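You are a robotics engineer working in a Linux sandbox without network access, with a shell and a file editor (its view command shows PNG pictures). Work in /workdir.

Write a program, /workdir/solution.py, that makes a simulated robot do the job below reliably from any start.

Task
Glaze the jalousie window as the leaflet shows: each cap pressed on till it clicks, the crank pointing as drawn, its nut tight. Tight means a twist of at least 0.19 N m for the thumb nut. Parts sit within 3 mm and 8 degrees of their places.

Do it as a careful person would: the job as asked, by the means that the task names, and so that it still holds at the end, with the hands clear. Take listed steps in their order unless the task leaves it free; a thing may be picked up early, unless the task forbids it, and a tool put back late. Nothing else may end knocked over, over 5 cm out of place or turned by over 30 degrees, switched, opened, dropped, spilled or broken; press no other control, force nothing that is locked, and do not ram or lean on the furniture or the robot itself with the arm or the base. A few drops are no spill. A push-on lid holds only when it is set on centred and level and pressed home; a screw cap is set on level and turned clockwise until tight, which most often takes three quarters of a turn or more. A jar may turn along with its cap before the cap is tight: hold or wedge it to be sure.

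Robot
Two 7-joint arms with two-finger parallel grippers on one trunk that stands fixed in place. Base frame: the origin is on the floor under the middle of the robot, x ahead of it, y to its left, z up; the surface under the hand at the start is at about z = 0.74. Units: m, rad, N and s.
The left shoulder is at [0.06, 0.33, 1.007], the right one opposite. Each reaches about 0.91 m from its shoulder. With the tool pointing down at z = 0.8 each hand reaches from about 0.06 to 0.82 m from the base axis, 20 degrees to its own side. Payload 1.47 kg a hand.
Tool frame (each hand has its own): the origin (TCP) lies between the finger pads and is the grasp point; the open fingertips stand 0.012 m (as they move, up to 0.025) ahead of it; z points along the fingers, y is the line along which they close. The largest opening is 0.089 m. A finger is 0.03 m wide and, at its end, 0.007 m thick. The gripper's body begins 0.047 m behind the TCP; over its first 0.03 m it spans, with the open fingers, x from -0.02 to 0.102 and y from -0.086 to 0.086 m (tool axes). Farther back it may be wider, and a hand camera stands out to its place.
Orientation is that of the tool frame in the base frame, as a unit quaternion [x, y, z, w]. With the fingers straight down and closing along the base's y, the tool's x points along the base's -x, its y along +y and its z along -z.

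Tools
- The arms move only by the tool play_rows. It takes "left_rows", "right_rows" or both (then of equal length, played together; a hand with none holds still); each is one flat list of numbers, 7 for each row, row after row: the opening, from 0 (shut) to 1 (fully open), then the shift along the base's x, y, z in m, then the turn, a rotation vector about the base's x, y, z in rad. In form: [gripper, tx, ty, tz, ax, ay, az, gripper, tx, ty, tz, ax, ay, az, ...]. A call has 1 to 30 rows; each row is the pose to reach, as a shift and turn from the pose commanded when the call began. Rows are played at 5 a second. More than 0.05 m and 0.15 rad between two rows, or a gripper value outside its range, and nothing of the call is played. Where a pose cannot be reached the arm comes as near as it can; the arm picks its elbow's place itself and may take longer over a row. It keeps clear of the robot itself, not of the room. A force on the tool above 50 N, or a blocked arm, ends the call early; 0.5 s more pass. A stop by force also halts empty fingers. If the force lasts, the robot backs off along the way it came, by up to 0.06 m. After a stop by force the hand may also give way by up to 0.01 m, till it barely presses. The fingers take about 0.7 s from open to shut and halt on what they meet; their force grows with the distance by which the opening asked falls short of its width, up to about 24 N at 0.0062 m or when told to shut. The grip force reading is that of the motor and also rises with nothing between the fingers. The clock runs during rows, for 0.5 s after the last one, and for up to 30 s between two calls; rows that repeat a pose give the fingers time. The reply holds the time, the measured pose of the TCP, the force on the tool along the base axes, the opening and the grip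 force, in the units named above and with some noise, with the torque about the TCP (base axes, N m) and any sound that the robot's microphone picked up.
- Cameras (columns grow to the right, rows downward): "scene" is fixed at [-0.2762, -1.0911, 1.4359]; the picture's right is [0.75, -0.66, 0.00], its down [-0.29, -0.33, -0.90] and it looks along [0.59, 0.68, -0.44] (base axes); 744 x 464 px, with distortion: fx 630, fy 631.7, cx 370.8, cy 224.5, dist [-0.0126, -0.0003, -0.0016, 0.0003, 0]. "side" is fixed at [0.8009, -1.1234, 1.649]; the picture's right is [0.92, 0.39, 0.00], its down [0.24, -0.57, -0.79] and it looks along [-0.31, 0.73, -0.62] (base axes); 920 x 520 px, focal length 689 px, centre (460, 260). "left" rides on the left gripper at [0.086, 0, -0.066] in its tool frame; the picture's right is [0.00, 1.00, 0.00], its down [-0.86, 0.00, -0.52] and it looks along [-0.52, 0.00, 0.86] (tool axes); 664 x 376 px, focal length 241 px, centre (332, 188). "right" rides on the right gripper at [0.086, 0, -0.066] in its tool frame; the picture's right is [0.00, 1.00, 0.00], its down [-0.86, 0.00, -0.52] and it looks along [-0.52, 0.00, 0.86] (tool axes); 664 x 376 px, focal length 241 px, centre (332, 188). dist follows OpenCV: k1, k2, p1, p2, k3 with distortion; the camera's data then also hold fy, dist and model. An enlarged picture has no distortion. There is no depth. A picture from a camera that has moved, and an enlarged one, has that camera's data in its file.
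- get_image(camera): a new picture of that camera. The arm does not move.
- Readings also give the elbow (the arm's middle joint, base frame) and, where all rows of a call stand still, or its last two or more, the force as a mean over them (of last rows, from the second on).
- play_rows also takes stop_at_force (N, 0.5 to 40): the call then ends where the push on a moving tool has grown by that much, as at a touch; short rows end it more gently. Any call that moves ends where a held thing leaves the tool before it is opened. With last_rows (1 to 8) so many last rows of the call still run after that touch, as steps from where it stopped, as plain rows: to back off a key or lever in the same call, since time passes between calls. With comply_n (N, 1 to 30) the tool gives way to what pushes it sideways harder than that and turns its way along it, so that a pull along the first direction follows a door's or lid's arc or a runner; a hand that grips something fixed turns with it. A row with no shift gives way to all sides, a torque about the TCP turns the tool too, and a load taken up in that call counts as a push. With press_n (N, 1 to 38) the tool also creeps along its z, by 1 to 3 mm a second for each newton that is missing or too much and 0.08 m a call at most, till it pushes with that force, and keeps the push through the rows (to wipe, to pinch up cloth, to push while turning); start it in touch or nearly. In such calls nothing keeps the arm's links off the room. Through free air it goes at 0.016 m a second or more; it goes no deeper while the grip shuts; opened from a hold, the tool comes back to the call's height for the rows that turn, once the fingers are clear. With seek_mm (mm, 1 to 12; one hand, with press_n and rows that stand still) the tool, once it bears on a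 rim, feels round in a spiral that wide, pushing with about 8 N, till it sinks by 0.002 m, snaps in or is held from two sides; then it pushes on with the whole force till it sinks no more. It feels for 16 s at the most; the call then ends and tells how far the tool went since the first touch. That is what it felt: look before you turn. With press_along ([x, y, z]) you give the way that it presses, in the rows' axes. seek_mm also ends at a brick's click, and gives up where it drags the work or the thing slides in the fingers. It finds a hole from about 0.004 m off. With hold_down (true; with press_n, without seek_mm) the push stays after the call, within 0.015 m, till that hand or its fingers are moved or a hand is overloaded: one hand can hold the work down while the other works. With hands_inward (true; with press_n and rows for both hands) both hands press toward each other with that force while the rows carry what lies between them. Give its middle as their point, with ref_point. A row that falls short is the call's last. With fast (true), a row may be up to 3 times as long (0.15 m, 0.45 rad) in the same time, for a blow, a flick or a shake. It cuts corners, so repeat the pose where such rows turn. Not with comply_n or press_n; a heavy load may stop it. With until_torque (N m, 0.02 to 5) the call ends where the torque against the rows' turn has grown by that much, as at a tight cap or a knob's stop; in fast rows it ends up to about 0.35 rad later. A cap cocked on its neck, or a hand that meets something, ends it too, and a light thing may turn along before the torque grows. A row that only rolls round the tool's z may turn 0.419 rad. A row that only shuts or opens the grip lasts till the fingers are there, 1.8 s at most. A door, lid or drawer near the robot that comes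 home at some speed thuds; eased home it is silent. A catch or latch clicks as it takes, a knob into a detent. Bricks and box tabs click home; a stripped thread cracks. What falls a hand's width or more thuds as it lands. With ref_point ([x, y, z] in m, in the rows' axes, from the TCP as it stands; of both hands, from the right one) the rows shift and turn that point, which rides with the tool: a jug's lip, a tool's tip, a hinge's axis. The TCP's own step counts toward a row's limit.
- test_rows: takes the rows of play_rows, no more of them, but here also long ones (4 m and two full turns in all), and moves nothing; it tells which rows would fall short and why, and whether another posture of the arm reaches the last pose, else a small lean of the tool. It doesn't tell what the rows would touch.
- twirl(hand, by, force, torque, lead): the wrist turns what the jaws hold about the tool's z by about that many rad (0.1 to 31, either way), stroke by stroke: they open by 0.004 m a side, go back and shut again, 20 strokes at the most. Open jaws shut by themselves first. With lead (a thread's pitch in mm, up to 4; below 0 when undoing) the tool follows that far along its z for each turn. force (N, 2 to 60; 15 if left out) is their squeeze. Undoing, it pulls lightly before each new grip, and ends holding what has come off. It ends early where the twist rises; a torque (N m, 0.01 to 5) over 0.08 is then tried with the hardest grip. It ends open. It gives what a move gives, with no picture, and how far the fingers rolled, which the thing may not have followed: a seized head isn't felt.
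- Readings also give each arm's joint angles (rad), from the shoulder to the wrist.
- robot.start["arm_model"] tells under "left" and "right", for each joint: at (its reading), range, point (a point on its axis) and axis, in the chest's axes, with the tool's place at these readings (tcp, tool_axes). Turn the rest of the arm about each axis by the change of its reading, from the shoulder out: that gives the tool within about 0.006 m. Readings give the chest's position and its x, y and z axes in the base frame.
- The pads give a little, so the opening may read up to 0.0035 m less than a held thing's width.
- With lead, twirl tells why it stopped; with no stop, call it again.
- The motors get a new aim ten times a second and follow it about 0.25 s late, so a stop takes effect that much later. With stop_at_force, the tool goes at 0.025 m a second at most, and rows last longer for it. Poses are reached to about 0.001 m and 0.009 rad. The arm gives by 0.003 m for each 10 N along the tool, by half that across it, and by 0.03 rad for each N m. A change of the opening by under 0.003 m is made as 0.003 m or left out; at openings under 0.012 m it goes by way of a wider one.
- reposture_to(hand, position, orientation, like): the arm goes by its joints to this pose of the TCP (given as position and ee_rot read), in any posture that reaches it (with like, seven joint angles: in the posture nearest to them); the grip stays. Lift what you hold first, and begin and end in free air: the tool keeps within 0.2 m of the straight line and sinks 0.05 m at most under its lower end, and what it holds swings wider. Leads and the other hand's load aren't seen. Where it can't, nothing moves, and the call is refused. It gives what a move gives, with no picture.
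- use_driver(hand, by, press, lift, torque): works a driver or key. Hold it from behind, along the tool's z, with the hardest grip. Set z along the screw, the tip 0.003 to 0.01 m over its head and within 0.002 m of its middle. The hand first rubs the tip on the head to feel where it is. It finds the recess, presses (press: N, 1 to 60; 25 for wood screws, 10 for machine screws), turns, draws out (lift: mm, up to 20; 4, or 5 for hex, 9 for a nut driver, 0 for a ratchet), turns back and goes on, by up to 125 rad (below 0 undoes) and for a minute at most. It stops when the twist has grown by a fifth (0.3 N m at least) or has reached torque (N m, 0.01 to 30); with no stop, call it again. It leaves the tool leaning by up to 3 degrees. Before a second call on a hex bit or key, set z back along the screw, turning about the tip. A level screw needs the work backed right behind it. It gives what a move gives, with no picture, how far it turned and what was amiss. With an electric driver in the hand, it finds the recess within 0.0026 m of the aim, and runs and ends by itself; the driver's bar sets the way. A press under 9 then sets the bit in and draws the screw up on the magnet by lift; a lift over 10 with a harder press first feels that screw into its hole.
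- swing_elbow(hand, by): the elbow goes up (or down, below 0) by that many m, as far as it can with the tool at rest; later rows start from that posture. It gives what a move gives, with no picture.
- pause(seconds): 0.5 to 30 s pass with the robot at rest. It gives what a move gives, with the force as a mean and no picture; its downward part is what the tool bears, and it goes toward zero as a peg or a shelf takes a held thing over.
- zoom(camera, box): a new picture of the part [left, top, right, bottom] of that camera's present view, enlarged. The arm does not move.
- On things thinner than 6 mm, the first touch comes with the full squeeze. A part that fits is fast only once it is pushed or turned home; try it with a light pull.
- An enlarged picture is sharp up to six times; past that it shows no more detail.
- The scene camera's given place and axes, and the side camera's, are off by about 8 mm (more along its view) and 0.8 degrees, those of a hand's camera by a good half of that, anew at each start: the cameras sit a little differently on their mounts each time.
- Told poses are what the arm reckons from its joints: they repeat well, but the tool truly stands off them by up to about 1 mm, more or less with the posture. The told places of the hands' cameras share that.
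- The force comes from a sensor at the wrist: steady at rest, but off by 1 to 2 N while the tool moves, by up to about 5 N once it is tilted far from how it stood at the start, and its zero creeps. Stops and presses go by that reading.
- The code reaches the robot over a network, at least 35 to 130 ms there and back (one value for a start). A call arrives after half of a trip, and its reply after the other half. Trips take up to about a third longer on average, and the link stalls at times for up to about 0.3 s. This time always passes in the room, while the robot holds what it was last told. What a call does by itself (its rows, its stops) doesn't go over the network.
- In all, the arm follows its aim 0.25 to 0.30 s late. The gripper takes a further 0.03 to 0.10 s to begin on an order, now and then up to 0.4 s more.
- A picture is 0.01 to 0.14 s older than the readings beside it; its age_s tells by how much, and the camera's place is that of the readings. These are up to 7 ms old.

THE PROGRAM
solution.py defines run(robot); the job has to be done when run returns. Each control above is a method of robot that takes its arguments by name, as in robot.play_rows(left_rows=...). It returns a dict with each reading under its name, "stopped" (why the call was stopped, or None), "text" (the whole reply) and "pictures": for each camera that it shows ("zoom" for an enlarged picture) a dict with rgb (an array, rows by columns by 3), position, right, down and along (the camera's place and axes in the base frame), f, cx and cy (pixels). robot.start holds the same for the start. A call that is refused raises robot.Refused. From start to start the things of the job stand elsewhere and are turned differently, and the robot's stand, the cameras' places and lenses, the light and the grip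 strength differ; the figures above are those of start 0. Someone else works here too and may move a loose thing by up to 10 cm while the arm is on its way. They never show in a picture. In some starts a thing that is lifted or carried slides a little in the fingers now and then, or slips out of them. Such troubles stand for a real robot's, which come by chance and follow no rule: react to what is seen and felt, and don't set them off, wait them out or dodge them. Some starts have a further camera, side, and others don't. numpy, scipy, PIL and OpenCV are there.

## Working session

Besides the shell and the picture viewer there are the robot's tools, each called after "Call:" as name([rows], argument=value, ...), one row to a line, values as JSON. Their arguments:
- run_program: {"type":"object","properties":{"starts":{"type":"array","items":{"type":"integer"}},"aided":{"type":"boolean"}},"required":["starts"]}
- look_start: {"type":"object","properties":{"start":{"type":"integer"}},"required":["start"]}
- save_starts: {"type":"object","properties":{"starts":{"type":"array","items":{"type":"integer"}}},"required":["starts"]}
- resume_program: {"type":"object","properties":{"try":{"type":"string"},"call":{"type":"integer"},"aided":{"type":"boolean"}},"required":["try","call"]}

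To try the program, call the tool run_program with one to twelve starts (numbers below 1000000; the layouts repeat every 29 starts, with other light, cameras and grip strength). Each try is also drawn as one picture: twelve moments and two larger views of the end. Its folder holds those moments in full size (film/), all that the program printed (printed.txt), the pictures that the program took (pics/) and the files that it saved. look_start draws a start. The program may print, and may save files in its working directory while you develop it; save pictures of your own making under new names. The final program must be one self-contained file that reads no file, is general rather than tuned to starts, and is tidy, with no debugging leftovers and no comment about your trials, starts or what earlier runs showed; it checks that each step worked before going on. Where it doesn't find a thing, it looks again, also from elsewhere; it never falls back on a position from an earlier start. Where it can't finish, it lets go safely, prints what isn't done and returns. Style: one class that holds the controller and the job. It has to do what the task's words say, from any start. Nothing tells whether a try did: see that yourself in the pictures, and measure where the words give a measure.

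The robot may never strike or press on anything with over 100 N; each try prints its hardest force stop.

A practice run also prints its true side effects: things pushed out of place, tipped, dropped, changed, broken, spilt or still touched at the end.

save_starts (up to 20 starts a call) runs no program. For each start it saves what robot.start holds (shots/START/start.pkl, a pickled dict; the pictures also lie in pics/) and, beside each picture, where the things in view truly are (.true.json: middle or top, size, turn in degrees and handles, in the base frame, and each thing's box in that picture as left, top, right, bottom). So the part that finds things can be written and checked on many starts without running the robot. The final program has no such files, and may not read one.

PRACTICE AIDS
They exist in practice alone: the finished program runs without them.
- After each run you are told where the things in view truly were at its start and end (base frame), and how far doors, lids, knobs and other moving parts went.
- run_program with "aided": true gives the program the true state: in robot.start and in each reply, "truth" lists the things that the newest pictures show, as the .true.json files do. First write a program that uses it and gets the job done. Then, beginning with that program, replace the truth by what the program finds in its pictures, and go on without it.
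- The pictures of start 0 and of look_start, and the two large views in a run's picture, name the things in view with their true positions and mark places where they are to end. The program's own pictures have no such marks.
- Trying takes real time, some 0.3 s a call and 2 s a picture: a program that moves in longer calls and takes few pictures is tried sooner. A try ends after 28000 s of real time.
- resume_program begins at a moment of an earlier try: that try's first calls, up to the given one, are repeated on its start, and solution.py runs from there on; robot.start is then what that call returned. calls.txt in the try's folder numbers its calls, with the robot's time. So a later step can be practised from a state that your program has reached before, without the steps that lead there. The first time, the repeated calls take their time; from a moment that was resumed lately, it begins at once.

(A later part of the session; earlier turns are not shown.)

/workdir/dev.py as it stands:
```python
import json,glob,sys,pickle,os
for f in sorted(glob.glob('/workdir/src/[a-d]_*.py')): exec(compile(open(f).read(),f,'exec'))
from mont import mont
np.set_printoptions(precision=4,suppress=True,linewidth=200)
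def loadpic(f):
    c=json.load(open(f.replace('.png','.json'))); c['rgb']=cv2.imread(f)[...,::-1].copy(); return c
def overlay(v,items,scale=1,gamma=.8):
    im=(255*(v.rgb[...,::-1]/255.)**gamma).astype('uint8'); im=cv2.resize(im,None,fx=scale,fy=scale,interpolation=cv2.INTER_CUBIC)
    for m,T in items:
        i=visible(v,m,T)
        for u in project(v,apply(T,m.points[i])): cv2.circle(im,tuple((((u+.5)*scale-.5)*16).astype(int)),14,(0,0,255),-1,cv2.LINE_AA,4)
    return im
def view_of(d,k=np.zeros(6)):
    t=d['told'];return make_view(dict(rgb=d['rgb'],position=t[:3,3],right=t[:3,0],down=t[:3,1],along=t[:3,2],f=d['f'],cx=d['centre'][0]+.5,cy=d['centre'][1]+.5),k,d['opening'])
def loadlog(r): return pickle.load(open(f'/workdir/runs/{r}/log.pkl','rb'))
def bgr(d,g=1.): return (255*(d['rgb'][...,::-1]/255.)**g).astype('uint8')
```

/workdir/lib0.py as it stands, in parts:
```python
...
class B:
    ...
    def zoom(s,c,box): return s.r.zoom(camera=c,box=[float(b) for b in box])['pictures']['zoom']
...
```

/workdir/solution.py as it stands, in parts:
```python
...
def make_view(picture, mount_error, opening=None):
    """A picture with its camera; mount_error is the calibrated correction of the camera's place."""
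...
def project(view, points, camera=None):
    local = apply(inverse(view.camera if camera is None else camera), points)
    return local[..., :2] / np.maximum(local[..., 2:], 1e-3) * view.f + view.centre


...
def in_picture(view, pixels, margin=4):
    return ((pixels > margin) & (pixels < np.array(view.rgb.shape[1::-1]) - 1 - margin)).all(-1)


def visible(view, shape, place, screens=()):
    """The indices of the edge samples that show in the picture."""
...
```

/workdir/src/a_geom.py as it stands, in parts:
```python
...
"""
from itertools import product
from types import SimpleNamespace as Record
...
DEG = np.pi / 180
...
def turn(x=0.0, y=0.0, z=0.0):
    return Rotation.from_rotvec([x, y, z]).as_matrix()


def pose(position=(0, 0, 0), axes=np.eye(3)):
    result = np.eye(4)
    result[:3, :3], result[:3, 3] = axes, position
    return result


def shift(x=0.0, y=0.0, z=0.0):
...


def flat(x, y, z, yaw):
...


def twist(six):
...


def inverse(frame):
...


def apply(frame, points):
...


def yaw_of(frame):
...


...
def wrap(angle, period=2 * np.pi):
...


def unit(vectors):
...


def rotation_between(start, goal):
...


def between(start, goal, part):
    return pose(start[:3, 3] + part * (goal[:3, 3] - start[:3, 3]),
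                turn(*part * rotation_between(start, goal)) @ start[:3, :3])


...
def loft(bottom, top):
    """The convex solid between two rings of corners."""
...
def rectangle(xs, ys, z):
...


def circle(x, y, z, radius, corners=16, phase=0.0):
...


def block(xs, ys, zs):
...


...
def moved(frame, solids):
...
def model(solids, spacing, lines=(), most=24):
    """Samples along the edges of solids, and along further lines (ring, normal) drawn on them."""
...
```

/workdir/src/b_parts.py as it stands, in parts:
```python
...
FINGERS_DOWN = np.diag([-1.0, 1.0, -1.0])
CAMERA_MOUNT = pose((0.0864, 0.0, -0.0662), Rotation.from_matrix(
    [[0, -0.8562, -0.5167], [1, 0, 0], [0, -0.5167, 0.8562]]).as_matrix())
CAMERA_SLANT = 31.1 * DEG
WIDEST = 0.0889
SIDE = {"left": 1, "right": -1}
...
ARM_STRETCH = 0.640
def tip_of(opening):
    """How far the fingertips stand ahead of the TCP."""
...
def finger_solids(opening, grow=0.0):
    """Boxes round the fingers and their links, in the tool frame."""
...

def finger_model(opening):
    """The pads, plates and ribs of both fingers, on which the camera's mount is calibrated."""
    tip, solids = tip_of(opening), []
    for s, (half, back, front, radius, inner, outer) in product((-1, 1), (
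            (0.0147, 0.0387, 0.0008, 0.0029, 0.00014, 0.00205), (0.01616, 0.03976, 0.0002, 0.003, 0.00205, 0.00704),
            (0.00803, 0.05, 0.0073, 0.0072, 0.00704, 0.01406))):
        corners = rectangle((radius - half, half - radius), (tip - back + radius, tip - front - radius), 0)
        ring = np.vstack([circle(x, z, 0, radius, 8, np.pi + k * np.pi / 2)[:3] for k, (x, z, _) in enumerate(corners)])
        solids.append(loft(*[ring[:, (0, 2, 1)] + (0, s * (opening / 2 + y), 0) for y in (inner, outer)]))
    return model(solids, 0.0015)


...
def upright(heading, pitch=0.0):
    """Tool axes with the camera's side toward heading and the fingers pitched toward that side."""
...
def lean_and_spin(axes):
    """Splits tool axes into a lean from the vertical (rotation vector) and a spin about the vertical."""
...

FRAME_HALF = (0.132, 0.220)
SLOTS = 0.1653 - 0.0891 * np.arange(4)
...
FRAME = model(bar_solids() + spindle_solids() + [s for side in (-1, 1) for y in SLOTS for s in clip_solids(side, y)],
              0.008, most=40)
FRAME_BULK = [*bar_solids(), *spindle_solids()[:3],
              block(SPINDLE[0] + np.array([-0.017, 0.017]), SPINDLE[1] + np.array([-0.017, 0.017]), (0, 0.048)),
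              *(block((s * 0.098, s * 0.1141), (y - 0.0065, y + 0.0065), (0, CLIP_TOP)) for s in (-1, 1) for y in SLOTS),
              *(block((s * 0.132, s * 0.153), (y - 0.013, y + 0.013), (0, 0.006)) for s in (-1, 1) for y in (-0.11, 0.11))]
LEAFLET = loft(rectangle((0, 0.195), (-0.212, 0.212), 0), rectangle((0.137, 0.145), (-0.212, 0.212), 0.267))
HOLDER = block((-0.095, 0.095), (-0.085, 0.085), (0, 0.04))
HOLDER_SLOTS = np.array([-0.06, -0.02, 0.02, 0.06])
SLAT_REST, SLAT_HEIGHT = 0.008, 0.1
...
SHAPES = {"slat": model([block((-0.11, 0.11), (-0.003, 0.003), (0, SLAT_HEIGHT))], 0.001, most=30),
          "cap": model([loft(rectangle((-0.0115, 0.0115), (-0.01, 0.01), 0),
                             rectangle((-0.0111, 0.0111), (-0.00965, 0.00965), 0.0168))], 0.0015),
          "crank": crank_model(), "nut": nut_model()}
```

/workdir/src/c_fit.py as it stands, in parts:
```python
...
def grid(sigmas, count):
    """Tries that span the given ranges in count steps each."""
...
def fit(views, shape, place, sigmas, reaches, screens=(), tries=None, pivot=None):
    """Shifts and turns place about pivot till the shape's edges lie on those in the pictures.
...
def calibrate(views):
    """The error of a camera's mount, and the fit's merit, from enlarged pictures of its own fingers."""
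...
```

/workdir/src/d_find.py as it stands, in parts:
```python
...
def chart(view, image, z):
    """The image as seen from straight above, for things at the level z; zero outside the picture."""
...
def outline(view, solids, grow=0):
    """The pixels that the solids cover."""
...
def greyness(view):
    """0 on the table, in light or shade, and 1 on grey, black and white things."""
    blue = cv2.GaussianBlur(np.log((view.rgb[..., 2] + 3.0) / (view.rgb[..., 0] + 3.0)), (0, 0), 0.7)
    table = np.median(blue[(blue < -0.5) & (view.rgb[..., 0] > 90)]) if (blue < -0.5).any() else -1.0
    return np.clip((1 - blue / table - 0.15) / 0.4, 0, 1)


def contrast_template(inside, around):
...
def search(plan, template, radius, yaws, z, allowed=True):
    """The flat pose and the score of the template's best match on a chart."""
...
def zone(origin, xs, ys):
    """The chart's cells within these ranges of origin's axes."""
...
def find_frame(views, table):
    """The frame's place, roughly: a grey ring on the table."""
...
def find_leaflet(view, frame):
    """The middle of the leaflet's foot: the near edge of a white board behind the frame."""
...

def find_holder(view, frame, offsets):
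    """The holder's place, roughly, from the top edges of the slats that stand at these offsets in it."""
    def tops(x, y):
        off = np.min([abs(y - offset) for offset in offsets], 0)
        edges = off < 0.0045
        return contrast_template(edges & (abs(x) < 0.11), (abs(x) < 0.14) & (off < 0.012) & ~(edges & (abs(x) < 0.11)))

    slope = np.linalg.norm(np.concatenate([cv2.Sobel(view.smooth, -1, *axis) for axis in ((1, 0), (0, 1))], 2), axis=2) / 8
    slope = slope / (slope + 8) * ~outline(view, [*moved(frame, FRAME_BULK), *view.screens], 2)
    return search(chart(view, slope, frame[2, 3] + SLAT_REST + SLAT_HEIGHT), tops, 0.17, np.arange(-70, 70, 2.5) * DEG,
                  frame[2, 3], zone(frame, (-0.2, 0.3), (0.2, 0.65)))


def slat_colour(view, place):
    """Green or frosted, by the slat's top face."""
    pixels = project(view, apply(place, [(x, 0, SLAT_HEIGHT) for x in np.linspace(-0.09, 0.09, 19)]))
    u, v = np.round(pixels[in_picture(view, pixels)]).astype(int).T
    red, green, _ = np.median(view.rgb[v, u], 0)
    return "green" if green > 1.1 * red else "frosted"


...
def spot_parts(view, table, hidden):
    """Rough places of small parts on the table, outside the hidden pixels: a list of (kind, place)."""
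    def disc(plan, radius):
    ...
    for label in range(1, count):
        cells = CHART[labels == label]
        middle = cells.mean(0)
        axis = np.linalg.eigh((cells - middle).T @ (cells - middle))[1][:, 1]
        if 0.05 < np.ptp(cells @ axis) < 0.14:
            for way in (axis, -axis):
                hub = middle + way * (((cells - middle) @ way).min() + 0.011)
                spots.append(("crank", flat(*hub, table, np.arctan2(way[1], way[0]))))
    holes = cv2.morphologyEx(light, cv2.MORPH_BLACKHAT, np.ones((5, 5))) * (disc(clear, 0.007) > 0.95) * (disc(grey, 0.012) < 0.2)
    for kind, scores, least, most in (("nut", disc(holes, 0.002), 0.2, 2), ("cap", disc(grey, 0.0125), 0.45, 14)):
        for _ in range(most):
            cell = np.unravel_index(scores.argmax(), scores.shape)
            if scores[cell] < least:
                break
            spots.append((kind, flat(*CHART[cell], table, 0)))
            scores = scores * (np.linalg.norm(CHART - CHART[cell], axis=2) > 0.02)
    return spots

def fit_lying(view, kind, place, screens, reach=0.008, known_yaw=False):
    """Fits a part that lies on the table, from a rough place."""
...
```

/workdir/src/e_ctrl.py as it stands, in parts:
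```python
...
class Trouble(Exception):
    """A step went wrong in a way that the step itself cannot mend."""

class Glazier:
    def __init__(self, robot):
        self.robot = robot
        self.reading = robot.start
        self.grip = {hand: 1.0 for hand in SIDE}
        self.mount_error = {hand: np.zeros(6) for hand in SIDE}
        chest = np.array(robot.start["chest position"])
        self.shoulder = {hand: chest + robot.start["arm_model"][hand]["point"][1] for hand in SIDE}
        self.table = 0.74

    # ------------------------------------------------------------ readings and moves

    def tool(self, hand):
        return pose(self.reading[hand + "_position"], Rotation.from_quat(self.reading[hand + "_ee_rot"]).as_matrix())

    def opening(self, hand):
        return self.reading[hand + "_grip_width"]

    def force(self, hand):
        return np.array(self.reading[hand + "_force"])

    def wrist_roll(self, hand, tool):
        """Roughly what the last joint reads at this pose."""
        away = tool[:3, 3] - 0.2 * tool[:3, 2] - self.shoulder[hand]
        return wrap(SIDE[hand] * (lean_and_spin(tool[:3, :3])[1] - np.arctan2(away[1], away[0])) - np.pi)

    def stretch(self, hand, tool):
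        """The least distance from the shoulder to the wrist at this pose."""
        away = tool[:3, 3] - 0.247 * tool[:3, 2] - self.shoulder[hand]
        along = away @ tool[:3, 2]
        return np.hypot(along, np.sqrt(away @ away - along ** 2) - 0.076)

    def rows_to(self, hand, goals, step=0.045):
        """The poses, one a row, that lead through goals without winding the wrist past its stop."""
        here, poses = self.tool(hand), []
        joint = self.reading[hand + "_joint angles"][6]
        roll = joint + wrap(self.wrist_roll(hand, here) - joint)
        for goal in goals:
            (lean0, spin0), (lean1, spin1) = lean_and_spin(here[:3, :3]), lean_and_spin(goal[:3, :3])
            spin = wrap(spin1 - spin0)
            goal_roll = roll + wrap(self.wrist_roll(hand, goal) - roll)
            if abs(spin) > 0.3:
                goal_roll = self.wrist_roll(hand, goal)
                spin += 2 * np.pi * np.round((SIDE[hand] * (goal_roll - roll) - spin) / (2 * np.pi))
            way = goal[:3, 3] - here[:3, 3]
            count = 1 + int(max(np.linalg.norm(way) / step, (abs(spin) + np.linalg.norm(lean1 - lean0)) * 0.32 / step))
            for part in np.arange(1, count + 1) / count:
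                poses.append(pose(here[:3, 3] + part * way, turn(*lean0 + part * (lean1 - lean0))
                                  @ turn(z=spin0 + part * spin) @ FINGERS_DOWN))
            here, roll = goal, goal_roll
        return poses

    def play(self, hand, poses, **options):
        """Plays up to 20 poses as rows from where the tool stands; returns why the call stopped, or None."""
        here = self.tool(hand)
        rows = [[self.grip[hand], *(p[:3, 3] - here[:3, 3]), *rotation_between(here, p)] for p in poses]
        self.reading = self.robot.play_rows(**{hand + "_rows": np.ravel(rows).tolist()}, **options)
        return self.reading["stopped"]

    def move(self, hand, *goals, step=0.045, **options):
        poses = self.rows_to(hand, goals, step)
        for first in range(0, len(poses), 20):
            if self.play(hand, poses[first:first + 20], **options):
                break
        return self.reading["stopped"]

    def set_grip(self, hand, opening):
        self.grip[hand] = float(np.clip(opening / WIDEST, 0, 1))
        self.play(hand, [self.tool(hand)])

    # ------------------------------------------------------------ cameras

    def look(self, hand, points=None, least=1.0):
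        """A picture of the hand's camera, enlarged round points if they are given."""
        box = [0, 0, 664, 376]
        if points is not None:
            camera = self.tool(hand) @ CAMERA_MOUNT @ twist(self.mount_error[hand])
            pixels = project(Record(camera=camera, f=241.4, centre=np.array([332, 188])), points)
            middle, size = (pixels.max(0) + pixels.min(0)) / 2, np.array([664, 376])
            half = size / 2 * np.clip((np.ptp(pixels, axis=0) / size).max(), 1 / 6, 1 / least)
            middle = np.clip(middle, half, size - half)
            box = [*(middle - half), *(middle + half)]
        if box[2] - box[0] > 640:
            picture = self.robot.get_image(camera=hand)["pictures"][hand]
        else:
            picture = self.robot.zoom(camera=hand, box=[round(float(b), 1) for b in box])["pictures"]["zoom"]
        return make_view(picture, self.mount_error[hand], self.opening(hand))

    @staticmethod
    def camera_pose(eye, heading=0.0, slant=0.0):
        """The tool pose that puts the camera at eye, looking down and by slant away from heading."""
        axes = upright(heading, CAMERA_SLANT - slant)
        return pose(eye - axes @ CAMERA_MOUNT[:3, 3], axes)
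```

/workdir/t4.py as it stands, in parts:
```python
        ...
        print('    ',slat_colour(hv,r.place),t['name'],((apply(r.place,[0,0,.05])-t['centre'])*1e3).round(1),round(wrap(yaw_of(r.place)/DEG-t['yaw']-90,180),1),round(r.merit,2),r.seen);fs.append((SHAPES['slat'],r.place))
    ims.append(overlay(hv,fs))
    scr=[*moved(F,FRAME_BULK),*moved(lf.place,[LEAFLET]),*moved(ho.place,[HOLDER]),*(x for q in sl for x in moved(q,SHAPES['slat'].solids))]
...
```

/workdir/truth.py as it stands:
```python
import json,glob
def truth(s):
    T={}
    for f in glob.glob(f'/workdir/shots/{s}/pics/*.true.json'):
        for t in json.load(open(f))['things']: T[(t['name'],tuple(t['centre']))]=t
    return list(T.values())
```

View /workdir/v/a.png

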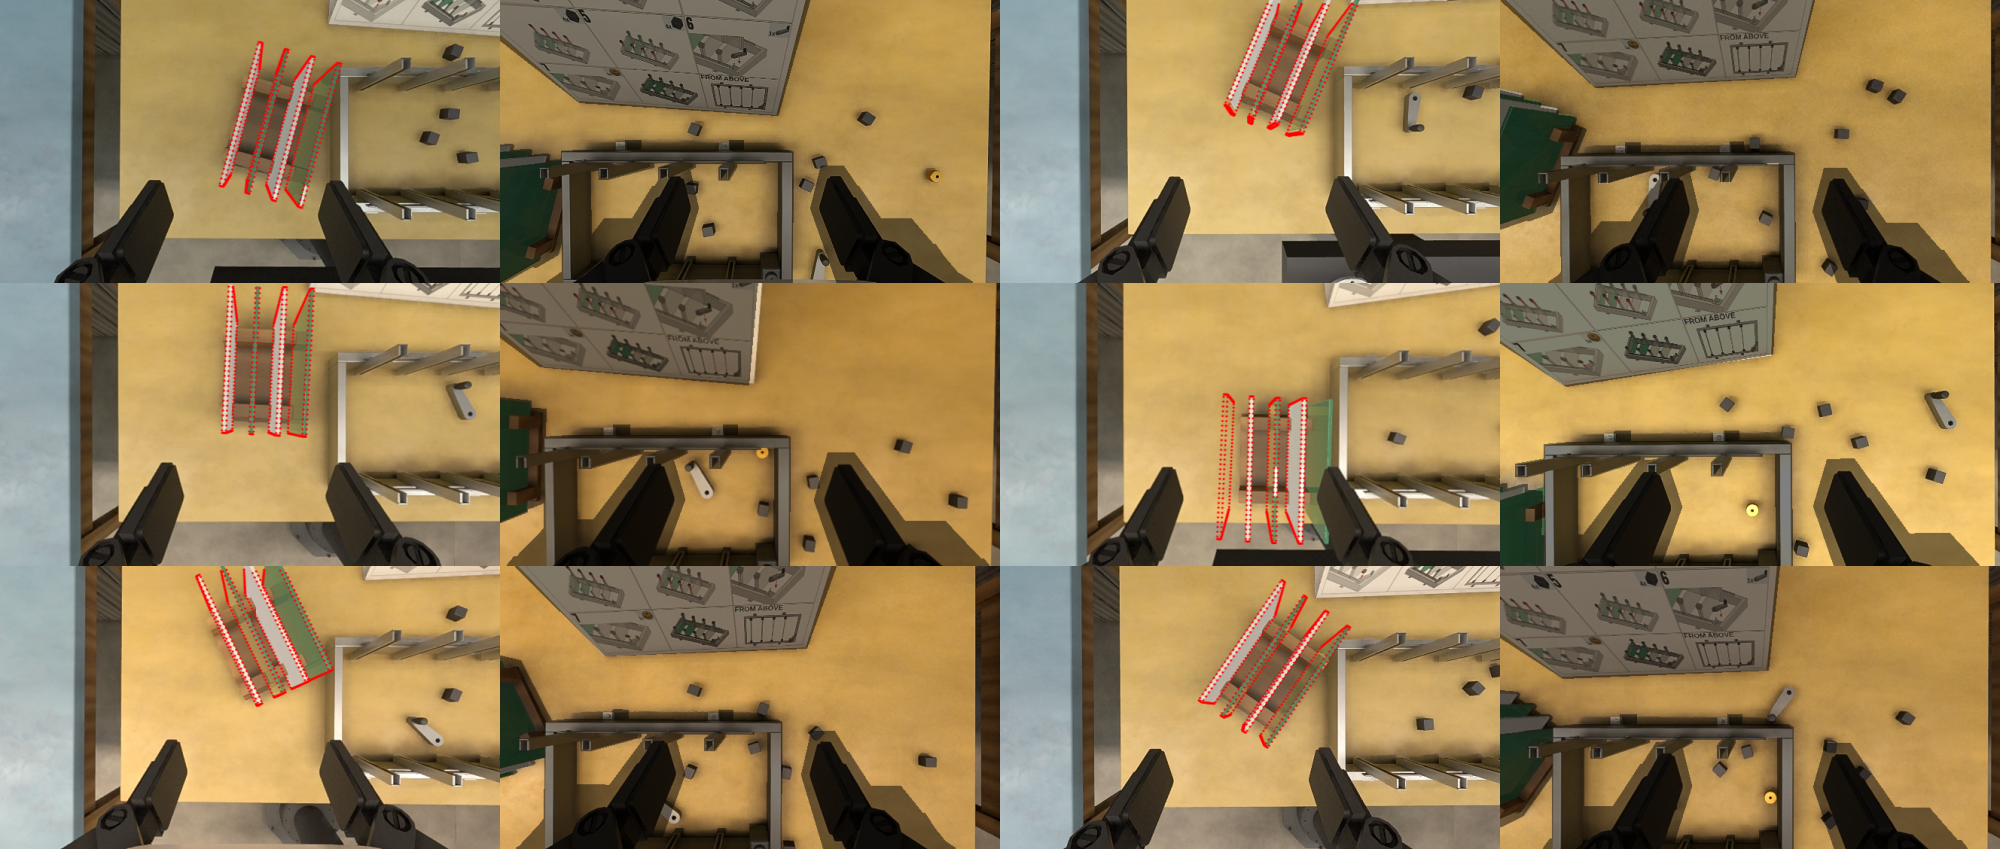

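```bash
cd /workdir; python3 - <<'EOF'
s=open('src/d_find.py').read()
s=s.replace('''    holes = cv2.morphologyEx(light, cv2.MORPH_BLACKHAT, np.ones((5, 5))) * (disc(clear, 0.007) > 0.95) * (disc(grey, 0.012) < 0.2)
    for kind, scores, least, most in (("nut", disc(holes, 0.002), 0.2, 2), ("cap", disc(grey, 0.0125), 0.45, 14)):''','''    ring = (abs(np.hypot(*np.mgrid[-4:5, -4:5]) - 3.6) < 0.6).astype(np.uint8)
    holes = (cv2.erode(light, ring) - disc(light, 0.002)) * (disc(clear, 0.005) > 0.95) * (disc(grey, 0.012) < 0.3)
    for kind, scores, least, most in (("nut", holes, 0.15, 2), ("cap", disc(grey, 0.0125), 0.45, 14)):''')
a=s.index('def find_holder');b=s.index('def slat_colour')
s=s[:a]+'''def find_holder(view, frame, offsets):
    """The holder's place, from the slats that stand at these offsets in it."""
    def tops(x, y):
        off = np.min([abs(y - offset) for offset in offsets], 0)
        edges = (off < 0.0045) & (abs(x) < 0.11)
        return contrast_template(edges, (abs(x) < 0.14) & (off < 0.012) & ~edges)

    bulk = moved(frame, FRAME_BULK)
    slope = np.linalg.norm(np.concatenate([cv2.Sobel(view.smooth, -1, *axis) for axis in ((1, 0), (0, 1))], 2), axis=2) / 8
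    slope = slope / (slope + 8) * ~outline(view, [*bulk, *view.screens], 2)
    rough = search(chart(view, slope, frame[2, 3] + SLAT_REST + SLAT_HEIGHT), tops, 0.17, np.arange(-70, 70, 2.5) * DEG,
                   frame[2, 3], zone(frame, (-0.2, 0.3), (0.2, 0.65))).place
    row = model([s for y in offsets for s in moved(shift(0, y, SLAT_REST), SHAPES["slat"].solids)], 0.0015, most=20)
    return max((fit([view], row, rough @ shift(x, y), [0.01, 0.005, 0.0005, 0, 0, 0.03], (0.008, 0.004, 0.002),
                    [*bulk, *moved(rough @ shift(x, y), [HOLDER])], grid([0.006, 0.004, 0, 0, 0, 0.025], 5))
                for x, y in product((-0.012, 0, 0.012), (-0.04, 0, 0.04))), key=lambda f: f.merit)


'''+s[b:]
open('src/d_find.py','w').write(s)
s=open('t4.py').read()
s=s.replace("ims.append(overlay(hv,fs))","")
open('t4.py','w').write(s)
EOF
python3 t4.py | cut -c1-150
```

```text
0   fine [ 0.4651 -0.0043  0.7392] 0.03448760790624454 0.32765265508688085 1.5
  leaflet [0.2229 0.0142] -3.465512392093755 0.7833357
  holder [0.4842 0.3322] -15.234845608190836 0.4572473851700201
     green green slat [-1.3 -2.  -1. ] -0.4 0.41 133
     frosted frosted slat [-1.2 -2.2 -1. ] -0.3 0.6 133
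     green green slat [-0.7 -1.7 -1. ] -0.3 0.45 133
     frosted frosted slat [-1.1 -1.5 -1. ] -0.3 0.53 133
     crank>crank:9 cr cap>crank:10 cap>crank:10 ca ca ca ca ca ca ca cap>crank:30 ca cap>crank:31
     nu ca ca ca ca ca ca ca ca
     cr cr nu cap>crank:8 ca cap>crank:28 cap>crank:12 ca ca ca ca ca cap>cap:113 cap>crank:32
     nu nut>cap:296 cap>crank:16 ca ca ca ca ca cap>cap:68 cap>cap:159
1   fine [0.4146 0.1469 0.7401] 0.43302000214104625 0.24860223376008078 1.3
  leaflet [ 0.2833 -0.0211] 2.9330200021410464 0.8407823
  holder [0.5517 0.4709] -23.265676403230223 0.35623866084031525
     green green slat [-0.3 -0.5 -0. ] -0.3 0.36 151
     frosted frosted slat [ 0.9 -1.4 -0. ] -0.3 0.5 141
     green green slat [ 0.1 -0.3 -0. ] -0.2 0.34 130
     frosted frosted slat [ 0.3 -1.  -0. ] -0.1 0.46 119
     crank>crank:4 cr nu cap>crank:11 cap>crank:10 ca ca ca ca ca cap>crank:30 cap>crank:31 cap>cap:6
     cr crank>crank:4 cap>crank:11 ca cap>crank:9 ca ca cap>crank:31 ca cap>cap:4 ca ca cap>cap:5 cap>crank:29
     crank>crank:5 crank>crank:11 nu cap>crank:23 cap>crank:6 cap>cap:5 ca cap>cap:4 ca cap>crank:18 cap>cap:164
     crank>cap:267 crank>cap:267 ca ca ca ca ca ca cap>crank:27 cap>crank:115 cap>cap:53 ca
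4   fine [0.5654 0.0949 0.7397] -0.0015461490331475643 0.25125985552305136 0.9
  leaflet [0.2566 0.0651] -5.001546149033147 0.8007649
  holder [0.6593 0.4499] -2.679521923689635 0.4683724327282417
     green green slat [ 0.6  0.1 -0.5] 0.0 0.46 133
     frosted frosted slat [ 0.2 -0.2 -0.5] 0.4 0.56 132
     green green slat [ 0.3 -0.8 -0.4] 0.5 0.55 127
     frosted frosted slat [ 1.1 -0.1 -0.4] 0.4 0.53 126
     cr cr nu cap>crank:13 cap>crank:8 ca cap>cap:5 ca cap>cap:5 ca ca ca cap>crank:28 cap>crank:33
     crank>crank:9 cr nu cap>crank:11 cap>crank:9 ca ca ca ca ca cap>crank:32 ca cap>cap:5 cap>crank:30
     crank>crank:7 cr cap>crank:13 cap>crank:8 ca ca ca ca ca ca ca ca cap>cap:158 cap>crank:33 cap>crank:28
     crank>crank:4 cr nu cap>crank:11 cap>crank:9 ca ca cap>cap:4 ca ca cap>crank:32 cap>nut:98 cap>crank:30 cap>crank:204 cap>nut:181 cap>nut:250 cap
7   fine [ 0.465  -0.0043  0.7404] 0.005504901080788873 0.3435242781368277 0.9
  leaflet [0.279  0.0163] 8.505504901080789 0.8064678
  holder [0.4033 0.3216] -1.5239273896598309 0.45340779170195206
     green green slat [1.5 0.5 0.2] -0.4 0.43 90
     frosted frosted slat [1.8 0.7 0.1] -0.6 0.6 134
     green green slat [1.3 0.5 0.2] -0.4 0.24 134
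     frosted frosted slat [2.7 0.6 0.2] -0.5 0.7 72
     nu ca ca ca ca ca ca cap>crank:30 ca
     crank>crank:5 cr nu cap>crank:13 cap>crank:8 ca ca ca ca ca ca cap>crank:32 cap>crank:29
     nu ca ca ca ca ca cap>nut:155
     crank>cap:243 crank>cap:218 crank>crank:5 cr nu cap>crank:14 cap>crank:8 ca ca ca ca ca ca cap>cap:65 cap>cap:172 cap>crank:34 cap>cap:246 cap>ca
11   fine [ 0.6131 -0.0546  0.7388] 0.15151545945878134 0.2938322388198235 0.9
  leaflet [ 0.2787 -0.0681] 2.651515459458781 0.833572
  holder [0.7432 0.2998] 26.25538865672586 0.4612289285186242
     green green slat [-1.5 -2.3 -1.1] 0.3 0.41 94
     frosted frosted slat [-0.9 -2.3 -1.1] 0.3 0.77 109
     green green slat [-0.4 -2.1 -1.1] 0.2 0.26 121
     frosted frosted slat [ 0.  -1.2 -1.1] 0.3 0.5 132
     cr cr nu cap>crank:15 cap>crank:5 ca ca cap>cap:5 ca ca cap>crank:26 ca cap>crank:35 cap>cap:6
     cr crank>crank:12 nu cap>crank:15 cap>crank:5 ca ca ca cap>cap:4 ca ca cap>crank:35 cap>cap:4 cap>crank:26
     cr crank>crank:10 nu cap>crank:15 cap>crank:5 ca ca ca ca ca ca cap>crank:35 cap>crank:142 cap>crank:26
     ca ca ca ca ca ca cap>crank:32 cap>cap:67 cap>cap:186
14   fine [0.6149 0.0469 0.7406] 0.08794672530873125 0.27345808886942097 0.9
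  leaflet [0.2391 0.0347] 2.587946725308731 0.8103743
  holder [0.6883 0.3901] -34.7206851714561 0.4259995171862248
     green green slat [ 1.9 -1.4  0.5] 0.2 0.43 134
     frosted frosted slat [ 1.7 -1.4  0.5] 0.2 0.42 133
     green green slat [ 1.8 -0.4  0.5] 0.2 0.36 134
     frosted frosted slat [ 1.8 -0.4  0.5] 0.3 0.57 134
     cr crank>crank:11 nu cap>crank:13 ca cap>crank:10 ca cap>cap:4 ca ca ca ca ca cap>crank:33
     cr cr cap>crank:24 cap>crank:2 ca ca cap>cap:6 ca ca ca cap>crank:18 ca ca
     nu ca ca ca ca ca ca ca cap>cap:155 cap>cap:8
     cr cr nu cap>crank:9 cap>crank:11 ca cap>cap:4 ca cap>crank:31 cap>crank:30 cap>cap:82 cap>cap:206
```

```bash
cd /workdir; python3 - <<'EOF'
s=open('src/a_geom.py').read()
s=s.replace("return Rotation.from_rotvec([x, y, z]).as_matrix()","return cv2.Rodrigues(np.array([x, y, z], float))[0]")
s=s.replace("from itertools import product","from functools import lru_cache, partial\nfrom itertools import product")
s=s.replace('''def between(start, goal, part):
    return pose(start[:3, 3] + part * (goal[:3, 3] - start[:3, 3]),
                turn(*part * rotation_between(start, goal)) @ start[:3, :3])
''','''def distance(one, other):
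    return np.linalg.norm(one[:3, 3] - other[:3, 3])


def raised(frame, by):
    return shift(z=by) @ frame
''')
open('src/a_geom.py','w').write(s)
s=open('src/b_parts.py').read()
s=s.replace("for y in (-0.11, 0.11))]","for y in (-0.087, 0.14))]")
s=s.replace("LEAFLET = loft(rectangle((0, 0.195), (-0.212, 0.212), 0), rectangle((0.137, 0.145), (-0.212, 0.212), 0.267))",
"LEAFLET = [block((0.01 * k, 0.195), (-0.225, 0.225), (0, 0.019 * (k + 1))) for k in range(14)]")
s=s.replace('''def finger_model(opening):''','''HAND_BODY = [block((-0.02, 0.02), (-0.05, 0.05), (-0.077, -0.047)), block((-0.038, 0.038), (-0.054, 0.054), (-0.15, -0.077)),
             block((-0.048, 0.048), (-0.048, 0.048), (-0.29, -0.15)), block((0.068, 0.102), (-0.02, 0.02), (-0.09, -0.047)),
             block((0.038, 0.1), (-0.012, 0.012), (-0.15, -0.08))]


def finger_model(opening):''')
open('src/b_parts.py','w').write(s)
EOF
cat > src/d_plan.py <<'EOF'


# ---------------------------------------------------------------- room for the hand, and grasps

MARGINS = (0.0012, 0.0025, 0.005, 0.012)


@lru_cache(maxsize=None)
def hand_points(millimetres):
    """Points all over the hand at this opening, in the tool frame."""
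    points = []
    for s in [*finger_solids(millimetres / 1000), *HAND_BODY]:
        spacing = 0.004 if s.top[0, 2] > 0 else 0.011
        corners = np.array([s.bottom, s.top])[:, (0, 1, 3, 2)].reshape(2, 2, 2, 3)
        steps = [np.linspace(0, 1, 2 + int(np.linalg.norm(np.diff(corners, axis=a), axis=3).max() / spacing)) for a in range(3)]
        solid = np.einsum("ai,bj,ck,ijkd->abcd", *[np.c_[1 - t, t] for t in steps], corners)
        skin = np.ones(solid.shape[:3], bool)
        skin[1:-1, 1:-1, 1:-1] = False
        points.append(solid[skin])
    return np.vstack(points)


def relief_cells(points):
    return np.clip(np.round((points[:, :2] + (0.1, 1.0)) * 1000), 0, (1399, 1999)).astype(np.int32)


def make_relief(solids, table):
    """Height maps (millimetres) of the solids on the table, grown by each of the margins."""
    maps = np.full((len(MARGINS), 1400, 2000), int(1000 * table), np.int16)
    for corners in sorted((np.vstack([s.bottom, s.top]) for s in solids), key=lambda c: c[:, 2].max()):
        hull = cv2.convexHull(relief_cells(corners)[:, ::-1].copy())
        for heights, margin in zip(maps, MARGINS):
            top = int(1000 * (corners[:, 2].max() + margin))
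            cv2.fillConvexPoly(heights, hull, top)
            cv2.polylines(heights, [hull], True, top, int(2000 * margin))
    return maps


def room(relief, points):
    """How many of the margins the points keep from all that is under them: 0 where they would touch."""
    rows, columns = relief_cells(points).T
    return int((relief[:, rows, columns] <= 1000 * points[:, 2]).all(1).sum())


def hand_room(relief, tool, opening):
    return room(relief, apply(tool, hand_points(round(1000 * opening))))


def grasp(spot, heading, skew, pitch, slide, floor, width, across, cost):
    """Fingers round spot on a part, their lowest corner at floor; skew turns the part as they shut."""
    tip_height = floor + 0.013 * abs(np.sin(pitch))
    axes = upright(0, pitch)
    tips = np.array([slide + (spot[2] - tip_height) * np.tan(pitch), 0, tip_height])
    local = pose(tips - tip_of(width) * axes[:, 2], axes)
    return Record(tool=flat(*spot[:2], 0, heading + skew) @ local, held=inverse(flat(*spot[:2], 0, heading) @ local),
                  pitch=pitch, slide=slide, width=width, across=across, cost=cost)


@lru_cache(maxsize=None)
def grasps(kind):
    """All ways to take a small part, best first."""
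    found = []
    for pitch, slide in product(np.array([-20, -10, 0, 10, 20, 30, 40, 50]) * DEG, (0, -0.004, 0.004, -0.008, 0.008)):
        cost = abs(pitch - (0 if kind == "nut" else 20 * DEG)) * 3 + (slide / 0.006) ** 2 + 2 * (pitch > 45 * DEG)
        if kind == "cap":
            for face, skew in product(range(4), np.array([0, -12, 12, -24, 24, -33, 33]) * DEG):
                width, other = (0.02, 0.023) if face % 2 == 0 else (0.023, 0.02)
                found.append(grasp((0, 0, 0.011), face * 90 * DEG, skew, pitch, slide, 0.003, width,
                                   width * np.cos(skew) + other * abs(np.sin(skew)), cost + 0.6 * (face % 2) + 5 * abs(skew)))
        elif kind == "nut":
            found += [grasp((0, 0, 0.011), h * 15 * DEG, 0, pitch, slide, 0.003, 0.025, 0.025, cost) for h in range(24)]
        else:
            if slide == 0:
                for x, heading, skew in product((0, 0.012, 0.024, 0.036), (0, np.pi), np.array([0, -10, 10]) * DEG):
                    width = 0.024 - 0.13 * max(0, x - 0.012)
                    found.append(grasp((x, 0, 0.008), heading, skew, pitch, 0, 0.002, width, width + 0.04 * abs(skew),
                                       cost + 30 * abs(x - 0.024) + 5 * abs(skew)))
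            found += [grasp((0.062, 0, 0.026), h * 30 * DEG, 0, pitch, slide, 0.015, 0.015, 0.015, cost + 4) for h in range(12)]
    return sorted(found, key=lambda g: g.cost)
EOF
python3 - <<'EOF'
s=open('/workdir/src/e_ctrl.py').read()
head=s[:s.index('class Glazier')]
open('/workdir/src/e_ctrl.py','w').write(head+'''class Glazier:
    def __init__(self, robot):
        self.robot = robot
        self.reading = robot.start
        self.grip = {hand: 1.0 for hand in SIDE}
        self.mount_error = {hand: np.zeros(6) for hand in SIDE}
        chest = np.array(robot.start["chest position"])
        self.shoulder = {hand: chest + robot.start["arm_model"][hand]["point"][1] for hand in SIDE}
        self.table = TABLE
        self.frame = self.leaflet = self.holder = None
        self.loose = []         # the small parts that lie on the table
        self.racked = []        # the slats that stand in the holder
        self.fitted = []        # all that is on the window
        self.load = {}          # for each hand that holds a part: that part, with its place in the tool frame

    # ------------------------------------------------------------ readings and moves

    def tool(self, hand):
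        return pose(self.reading[hand + "_position"], Rotation.from_quat(self.reading[hand + "_ee_rot"]).as_matrix())

    def opening(self, hand):
        return self.reading[hand + "_grip_width"]

    def wrist_roll(self, hand, tool):
        """Roughly what the last joint reads at this pose."""
        away = tool[:3, 3] - 0.2 * tool[:3, 2] - self.shoulder[hand]
        return wrap(SIDE[hand] * (lean_and_spin(tool[:3, :3])[1] - np.arctan2(away[1], away[0])) - np.pi)

    def stretch(self, hand, tool):
        """The least distance from the shoulder to the wrist at this pose."""
        away = tool[:3, 3] - 0.247 * tool[:3, 2] - self.shoulder[hand]
        along = away @ tool[:3, 2]
        return np.hypot(along, np.sqrt(max(0, away @ away - along ** 2)) - 0.076)

    def reaches(self, hand, tool):
        """Whether the hand gets to this pose, coming down from the height at which it travels."""
        above = raised(tool, max(0, self.table + TRAVEL_HEIGHT - tool[2, 3]))
        return (max(self.stretch(hand, tool), self.stretch(hand, above)) < ARM_STRETCH
                and abs(self.wrist_roll(hand, tool)) < 2.6)

    def within_reach(self, hand, tool):
        """This pose, drawn toward the shoulder as far as the arm needs."""
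        while self.stretch(hand, tool) > ARM_STRETCH - 0.02:
            tool = shift(*0.01 * unit(self.shoulder[hand] - tool[:3, 3])[:2]) @ tool
        return tool

    def rows_to(self, hand, goals, step=0.045):
        """The poses, one a row, that lead through goals without winding the wrist past its stop."""
        here, poses = self.tool(hand), []
        joint = self.reading[hand + "_joint angles"][6]
        roll = joint + wrap(self.wrist_roll(hand, here) - joint)
        for goal in goals:
            (lean0, spin0), (lean1, spin1) = lean_and_spin(here[:3, :3]), lean_and_spin(goal[:3, :3])
            spin = wrap(spin1 - spin0)
            goal_roll = roll + wrap(self.wrist_roll(hand, goal) - roll)
            if abs(spin) > 0.3 or abs(goal_roll) > 2.9:
                goal_roll = self.wrist_roll(hand, goal)
                spin += 2 * np.pi * np.round((SIDE[hand] * (goal_roll - roll) - spin) / (2 * np.pi))
            way = goal[:3, 3] - here[:3, 3]
            count = 1 + int(max(np.linalg.norm(way) / step, (abs(spin) + np.linalg.norm(lean1 - lean0)) / 0.14))
            for part in np.arange(1, count + 1) / count:
                poses.append(pose(here[:3, 3] + part * way, turn(*lean0 + part * (lean1 - lean0))
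                                  @ turn(z=spin0 + part * spin) @ FINGERS_DOWN))
            here, roll = goal, goal_roll
        return poses

    def play(self, hand, poses, **options):
        """Plays poses as rows from where the tool stands; returns why the call stopped, or None."""
        here = self.tool(hand)
        rows = [[self.grip[hand], *(p[:3, 3] - here[:3, 3]), *rotation_between(here, p)] for p in poses]
        self.reading = self.robot.play_rows(**{hand + "_rows": np.ravel(rows).tolist()}, **options)
        return self.reading["stopped"]

    def move(self, hand, *goals, step=0.045):
        """Moves through goals in free air."""
        poses = self.rows_to(hand, goals, step)
        while poses:
            count = 1
            while count < min(30, len(poses)) and np.linalg.norm(rotation_between(self.tool(hand), poses[count])) < 2.9:
                count += 1
            if self.play(hand, poses[:count]) or distance(self.tool(hand), poses[count - 1]) > 0.012:
                raise Trouble(f"the {hand} hand did not get through: {self.reading['stopped'] or 'out of reach'}")
            poses = poses[count:]

    def settle(self, hand, goal):
        """Moves to a nearby goal and takes up what the arm leaves of the way."""
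        for _ in range(3):
            if distance(self.tool(hand), goal) < 0.0003 and np.linalg.norm(rotation_between(self.tool(hand), goal)) < 0.003:
                break
            self.move(hand, goal, step=0.02)

    def feel(self, hand, goal, force, step=0.004, **options):
        """Moves straight toward goal till the push has grown by force; returns whether it has."""
        poses = self.rows_to(hand, [goal], max(step, distance(self.tool(hand), goal) / 29))
        return bool(self.play(hand, poses, stop_at_force=force, **options))

    def set_grip(self, hand, opening):
        self.grip[hand] = float(np.clip(opening / WIDEST, 0, 1))
        self.play(hand, [self.tool(hand)])

    def travel(self, hand, goal):
        """Goes up, across over everything on the table, and down to goal."""
        here, relief = self.tool(hand), self.relief()
        hang = SLAT_HEIGHT - 0.025 if hand in self.load and self.load[hand].kind == "slat" else 0
        for level in self.table + TRAVEL_HEIGHT + hang + np.arange(5) * 0.04:
            up, over = (raised(p, max(0, level - p[2, 3])) for p in (here, goal))
            across = self.rows_to(hand, [up, over])[len(self.rows_to(hand, [up])):-1]
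            if all(hand_room(relief, p, self.grip[hand] * WIDEST) == len(MARGINS) for p in across):
                break
        self.move(hand, *([up, up] if up[2, 3] > here[2, 3] + 0.01 else []), over,
                  *([over, goal] if over[2, 3] > goal[2, 3] else []))

    def make_way(self, hand):
        """Takes the hand back to its own side."""
        rest = pose((0.36, SIDE[hand] * 0.52, self.table + 0.33), upright(0, 20 * DEG))
        if distance(self.tool(hand), rest) > 0.05:
            self.travel(hand, rest)

    # ------------------------------------------------------------ cameras

    def look(self, hand, points=None):
        """A picture of the hand's camera, enlarged round points if they are given."""
        size = np.array([664, 376])
        box = [0, 0, *size]
        if points is not None:
            camera = self.tool(hand) @ CAMERA_MOUNT @ twist(self.mount_error[hand])
            pixels = project(Record(camera=camera, f=241.4, centre=size / 2), points)
            half = size / 2 * np.clip((np.ptp(pixels, axis=0) / size).max(), 1 / 6, 1)
            middle = np.clip((pixels.max(0) + pixels.min(0)) / 2, half, size - half)
            box = [*(middle - half), *(middle + half)]
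        if box[2] - box[0] > 640:
            picture = self.robot.get_image(camera=hand)["pictures"][hand]
        else:
            picture = self.robot.zoom(camera=hand, box=[round(float(b), 1) for b in box])["pictures"]["zoom"]
        return make_view(picture, self.mount_error[hand], self.opening(hand))

    def look_at(self, hand, kind, place, around=0.012):
        corners = apply(place, SHAPES[kind].points)
        return self.look(hand, np.vstack([corners + offset for offset in grid([around, around, 0], 2)]))

    def look_down(self, hand, x, y, height):
        """A picture from straight above this point of the table, or from as near to there as the arm gets."""
        axes = upright(0, CAMERA_SLANT)
        self.travel(hand, self.within_reach(hand, pose((x, y, self.table + height) - axes @ CAMERA_MOUNT[:3, 3], axes)))
        return self.look(hand)

    # ------------------------------------------------------------ what stands where

    def solids(self, without=None):
        """All that is known to stand on the table."""
        solids = [] if self.frame is None else moved(self.frame, FRAME_BULK)
        solids += [] if self.leaflet is None else moved(self.leaflet, LEAFLET)
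        solids += [] if self.holder is None else moved(self.holder, [HOLDER])
        for part in self.loose + self.racked + self.fitted:
            solids += [] if part is without else moved(part.place, SHAPES[part.kind].solids)
        return solids

    def relief(self, without=None):
        return make_relief(self.solids(without), self.table)

    def calibrate_camera(self, hand):
        """Finds the camera's mount from pictures of the fingers, wide open and nearly shut."""
        views = []
        for opening, sides in ((0.035, [(-1, 1)]), (WIDEST, [(-1,), (1,)])):
            self.set_grip(hand, opening)
            self.reading = self.robot.pause(seconds=0.5)
            for side in sides:
                corners = [(x, s * (opening / 2 + y), tip_of(opening) + z)
                           for s, x, y, z in product(side, (-0.02, 0.02), (-0.004, 0.024), (0.004, -0.055))]
                views.append(self.look(hand, apply(self.tool(hand), corners)))
        self.mount_error[hand], merit = calibrate(views)
        if merit < 0.25:
            raise Trouble(f"the {hand} camera does not show its fingers well")

    def find_window(self):
        """Calibrates both cameras and finds the frame and the leaflet."""
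        views = []
        for hand, y in (("left", 0.45), ("right", -0.05)):
            self.look_down(hand, 0.55, y, 0.47)
            self.calibrate_camera(hand)
            views.append(self.look(hand))
        rough = find_frame(views, self.table)
        view = self.look_down("right", *apply(rough.place, (0.06, -0.06, 0))[:2], 0.44)
        frame = fit([view], FRAME, rough.place, [0.01, 0.01, 0.005, 0, 0, 0.03], (0.014, 0.006, 0.003, 0.002),
                    tries=grid([0.008, 0.008, 0.006, 0, 0, 0.025], 5))
        if frame.merit < 0.18:
            raise Trouble("the window frame is not in sight")
        self.frame, self.table = frame.place, frame.place[2, 3]
        leaflet = find_leaflet(view, self.frame)
        self.leaflet = leaflet.place if leaflet.merit > 0.5 else self.frame @ shift(0.2)

    def find_slats(self):
        """Finds the holder and the slats that still stand in it."""
        offsets = [slat.offset for slat in self.racked] if self.holder is not None else HOLDER_SLOTS
        guess = self.frame @ shift(0.04, 0.38) if self.holder is None else self.holder
        for height in (0.46, 0.40, 0.43, 0.37):
            view = self.look_down("left", *guess[:2, 3] + (0.02, 0), height)
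            holder = find_holder(view, self.frame, offsets)
            centred, guess = distance(holder.place, guess) < 0.05, holder.place
            if centred and holder.merit > 0.3:
                self.holder, self.racked = holder.place, []
                for offset in offsets:
                    place = holder.place @ shift(0, offset, SLAT_REST)
                    self.racked.append(Record(kind="slat", place=place, offset=offset, colour=slat_colour(view, place)))
                return
        raise Trouble("the slats are not in sight")

    def sight_frame(self, views, near):
        """The frame's place as these pictures show it, true above all round the pose near."""
        others = [s for part in self.racked + self.fitted for s in moved(part.place, SHAPES[part.kind].solids)]
        for hand, part in self.load.items():
            others += moved(self.tool(hand) @ part.held, SHAPES[part.kind].solids)
        frame = fit(views, FRAME, self.frame, [0.003, 0.003, 0.002, 0.004, 0.004, 0.004], (0.006, 0.003, 0.0015), others,
                    grid([0.003, 0.003, 0.002, 0, 0, 0], 5), near)
        return frame.place if frame.merit > 0.15 and frame.seen > 150 else self.frame

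    def scan(self, hand, view):
        """Adds the small parts that this picture shows and that are not known yet."""
        correction = self.frame @ inverse(self.sight_frame([view], self.frame))
        level = apply(inverse(correction), [*view.camera[:2, 3], self.table])[2]
        hidden = outline(view, [*moved(inverse(correction), self.solids()), *view.screens], 1)
        spots = spot_parts(view, level, hidden)
        for kind in ("crank", "nut", "cap"):
            guesses = [place for name, place in spots if name == kind]
            while guesses and self.count(kind) < WANTED[kind]:
                group = [g for g in guesses if distance(g, guesses[0]) < (0.09 if kind == "crank" else 0.001)]
                guesses = [g for g in guesses if not any(g is other for other in group)]
                screens = moved(inverse(correction), self.solids())
                u, v = np.round(project(view, apply(group[0], (0, 0, 0.013)))).astype(int)
                if not in_picture(view, np.array([u, v])) or outline(view, screens, 1)[v, u]:
                    continue
                close = self.look_at(hand, kind, group[0], 0.02)
                best = max((fit_lying(close, kind, g, screens) for g in group), key=lambda f: f.merit)
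                if is_part(close, kind, best, screens):
                    self.loose.append(Record(kind=kind, place=flat(*(correction @ best.place)[:2, 3], self.table,
                                                                   yaw_of(correction @ best.place))))

    def count(self, kind):
        return sum(part.kind == kind for part in [*self.loose, *self.fitted, *self.load.values()])

    def survey(self):
        """Looks over the table, from one place after another, till all the small parts are found."""
        self.make_way("left")
        self.set_grip("right", WIDEST)
        for x, y in ((0, -0.05), (0.04, -0.4), (0.17, -0.14), (-0.12, -0.2), (0.06, -0.16), (-0.06, 0.08), (0.19, -0.3)):
            if all(self.count(kind) == number for kind, number in WANTED.items()):
                return
            self.scan("right", self.look_down("right", *apply(self.frame, (x, y, 0))[:2], 0.4))
''')
s=open('/workdir/src/b_parts.py').read()
s=s.replace("FRAME_HALF = (0.132, 0.220)","TABLE, TRAVEL_HEIGHT = 0.74, 0.185\nWANTED = {\"cap\": 8, \"crank\": 1, \"nut\": 1}\nFRAME_HALF = (0.132, 0.220)")
open('/workdir/src/b_parts.py','w').write(s)
s=open('/workdir/src/d_find.py').read()
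s+='''

def is_part(view, kind, found, screens):
    """Whether a fit is good, mostly in sight, and has the part's colour."""
    pixels = outline(view, moved(found.place, SHAPES[kind].solids)) & ~outline(view, [*screens, *view.screens])
    if found.seen < 0.6 * len(visible(Record(**{**vars(view), "screens": []}), SHAPES[kind], found.place)) or not pixels.any():
        return False
    found.grey = greyness(view)[pixels].mean()
    return found.merit > 0.25 and (found.grey < 0.3 if kind == "nut" else found.grey > 0.5)
'''
s=s.replace('''    table = np.median(blue[(blue < -0.5) & (view.rgb[..., 0] > 90)]) if (blue < -0.5).any() else -1.0
''','''    bare = (blue < -0.5) & (view.rgb[..., 0] > 90)
    table = np.median(blue[bare]) if bare.any() else -1.0
''')
open('/workdir/src/d_find.py','w').write(s)
EOF
cat > hooks.py <<'EOF'


# ================= development hooks
import os,time,pickle,sys,traceback
np.set_printoptions(precision=1,suppress=True,linewidth=200)
DEV=Record(n=0,t0=time.time(),views=[],g=None,calls=0,verbose=False)
def mm(T): return np.r_[T[:3,3]*1e3,Rotation.from_matrix(T[:3,:3]).as_rotvec()/DEG].round(1)
def dump(v): return dict(rgb=cv2.imencode('.png',v.rgb)[1],told=v.told,camera=v.camera,f=v.f,centre=v.centre,opening=v.opening)
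def show(v,items,tag):
    im=(255*(v.rgb[...,::-1]/255.)**.7).astype('uint8').copy()
    for m,T,*scr in items:
        for u in project(v,apply(T,m.points[visible(v,m,T,*scr)])): cv2.circle(im,tuple((u*16).astype(int)),12,(0,0,255),-1,cv2.LINE_AA,4)
    cv2.putText(im,tag,(4,16),0,.55,(255,255,0),2);DEV.n+=1;os.makedirs('fit',exist_ok=True);cv2.imwrite(f'fit/{DEV.n:03d}.jpg',im);return DEV.n
class Spy:
    def __init__(s,r): s.r=r;s.start=r.start;s.Refused=r.Refused
    def __getattr__(s,n):
        def call(**k):
            o=getattr(s.r,n)(**k);DEV.calls+=1
            if n not in('zoom','get_image'):
                snd=[l for l in o['text'].split('\n') if any(w in l.lower() for w in('sound','click','thud','heard','crack','short'))]
                if o.get('stopped') or snd or DEV.verbose or n=='twirl': print(f'   [{DEV.calls}] {n}',{a:b for a,b in k.items() if 'rows' not in a},'STOP' if o.get('stopped') else '',o.get('stopped') or '',(o['text'] if DEV.verbose>1 or n=='twirl' else snd))
            return o
        return call
_is_part=is_part
def is_part(v,kind,f,scr):
    r=_is_part(v,kind,f,scr);n=show(v,[(SHAPES[kind],f.place,scr)],f'{kind} {r} m{f.merit:.2f} g{getattr(f,"grey",-1):.2f} n{f.seen}')
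    print(f'   part#{n} {kind} {r} m{f.merit:.2f} g{getattr(f,"grey",-1):.2f} n{f.seen}',mm(f.place)[[0,1,2,5]]);return r
def save(g,name):
    pickle.dump({k:v for k,v in vars(g).items() if k not in('robot','reading')},open(f'{name}.pkl','wb'))
    print(f'== {name}: call {DEV.calls} t={g.reading["t"]:.0f} real={time.time()-DEV.t0:.0f}',flush=True)
def load(robot,f):
    g=Glazier.__new__(Glazier);vars(g).update(pickle.load(open(f,'rb')));g.robot=Spy(robot);g.reading=robot.start;return g
EOF
cat > e2.py <<'EOF'
def run(robot):
    g=Glazier(Spy(robot))
    g.find_window();save(g,'window');print(mm(g.frame),mm(inverse(g.frame)@g.leaflet),{h:(k*1e3).round(1) for h,k in g.mount_error.items()})
    g.find_slats();save(g,'slats');print(mm(g.holder),[s.colour for s in g.racked])
    g.survey();save(g,'survey');print({k:g.count(k) for k in WANTED})
    g.look_down('right',*apply(g.frame,(.17,-.1,0))[:2],.40)
    v=g.look('right',apply(g.leaflet,[(0,-.21,0),(0,.21,0),(.045,-.21,.085),(.045,.21,.085)]));cv2.imwrite('leaf1.png',v.rgb[...,::-1])
    v=g.look('right',apply(g.leaflet,[(0,-.21,0),(0,-.07,0),(.045,-.21,.085),(.045,-.07,.085)]));cv2.imwrite('leaf2.png',v.rgb[...,::-1])
    pickle.dump(dump(v),open('leaf.pkl','wb'))
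EOF
cat > mk.sh <<'EOF'
#!/bin/bash
cd /workdir; cat src/[a-f]_*.py hooks.py $1 > solution.py; python3 -c "exec(open('/workdir/solution.py').read())" && wc -l solution.py
EOF
chmod +x mk.sh; ./mk.sh e2.py
```

```text
959 solution.py
```

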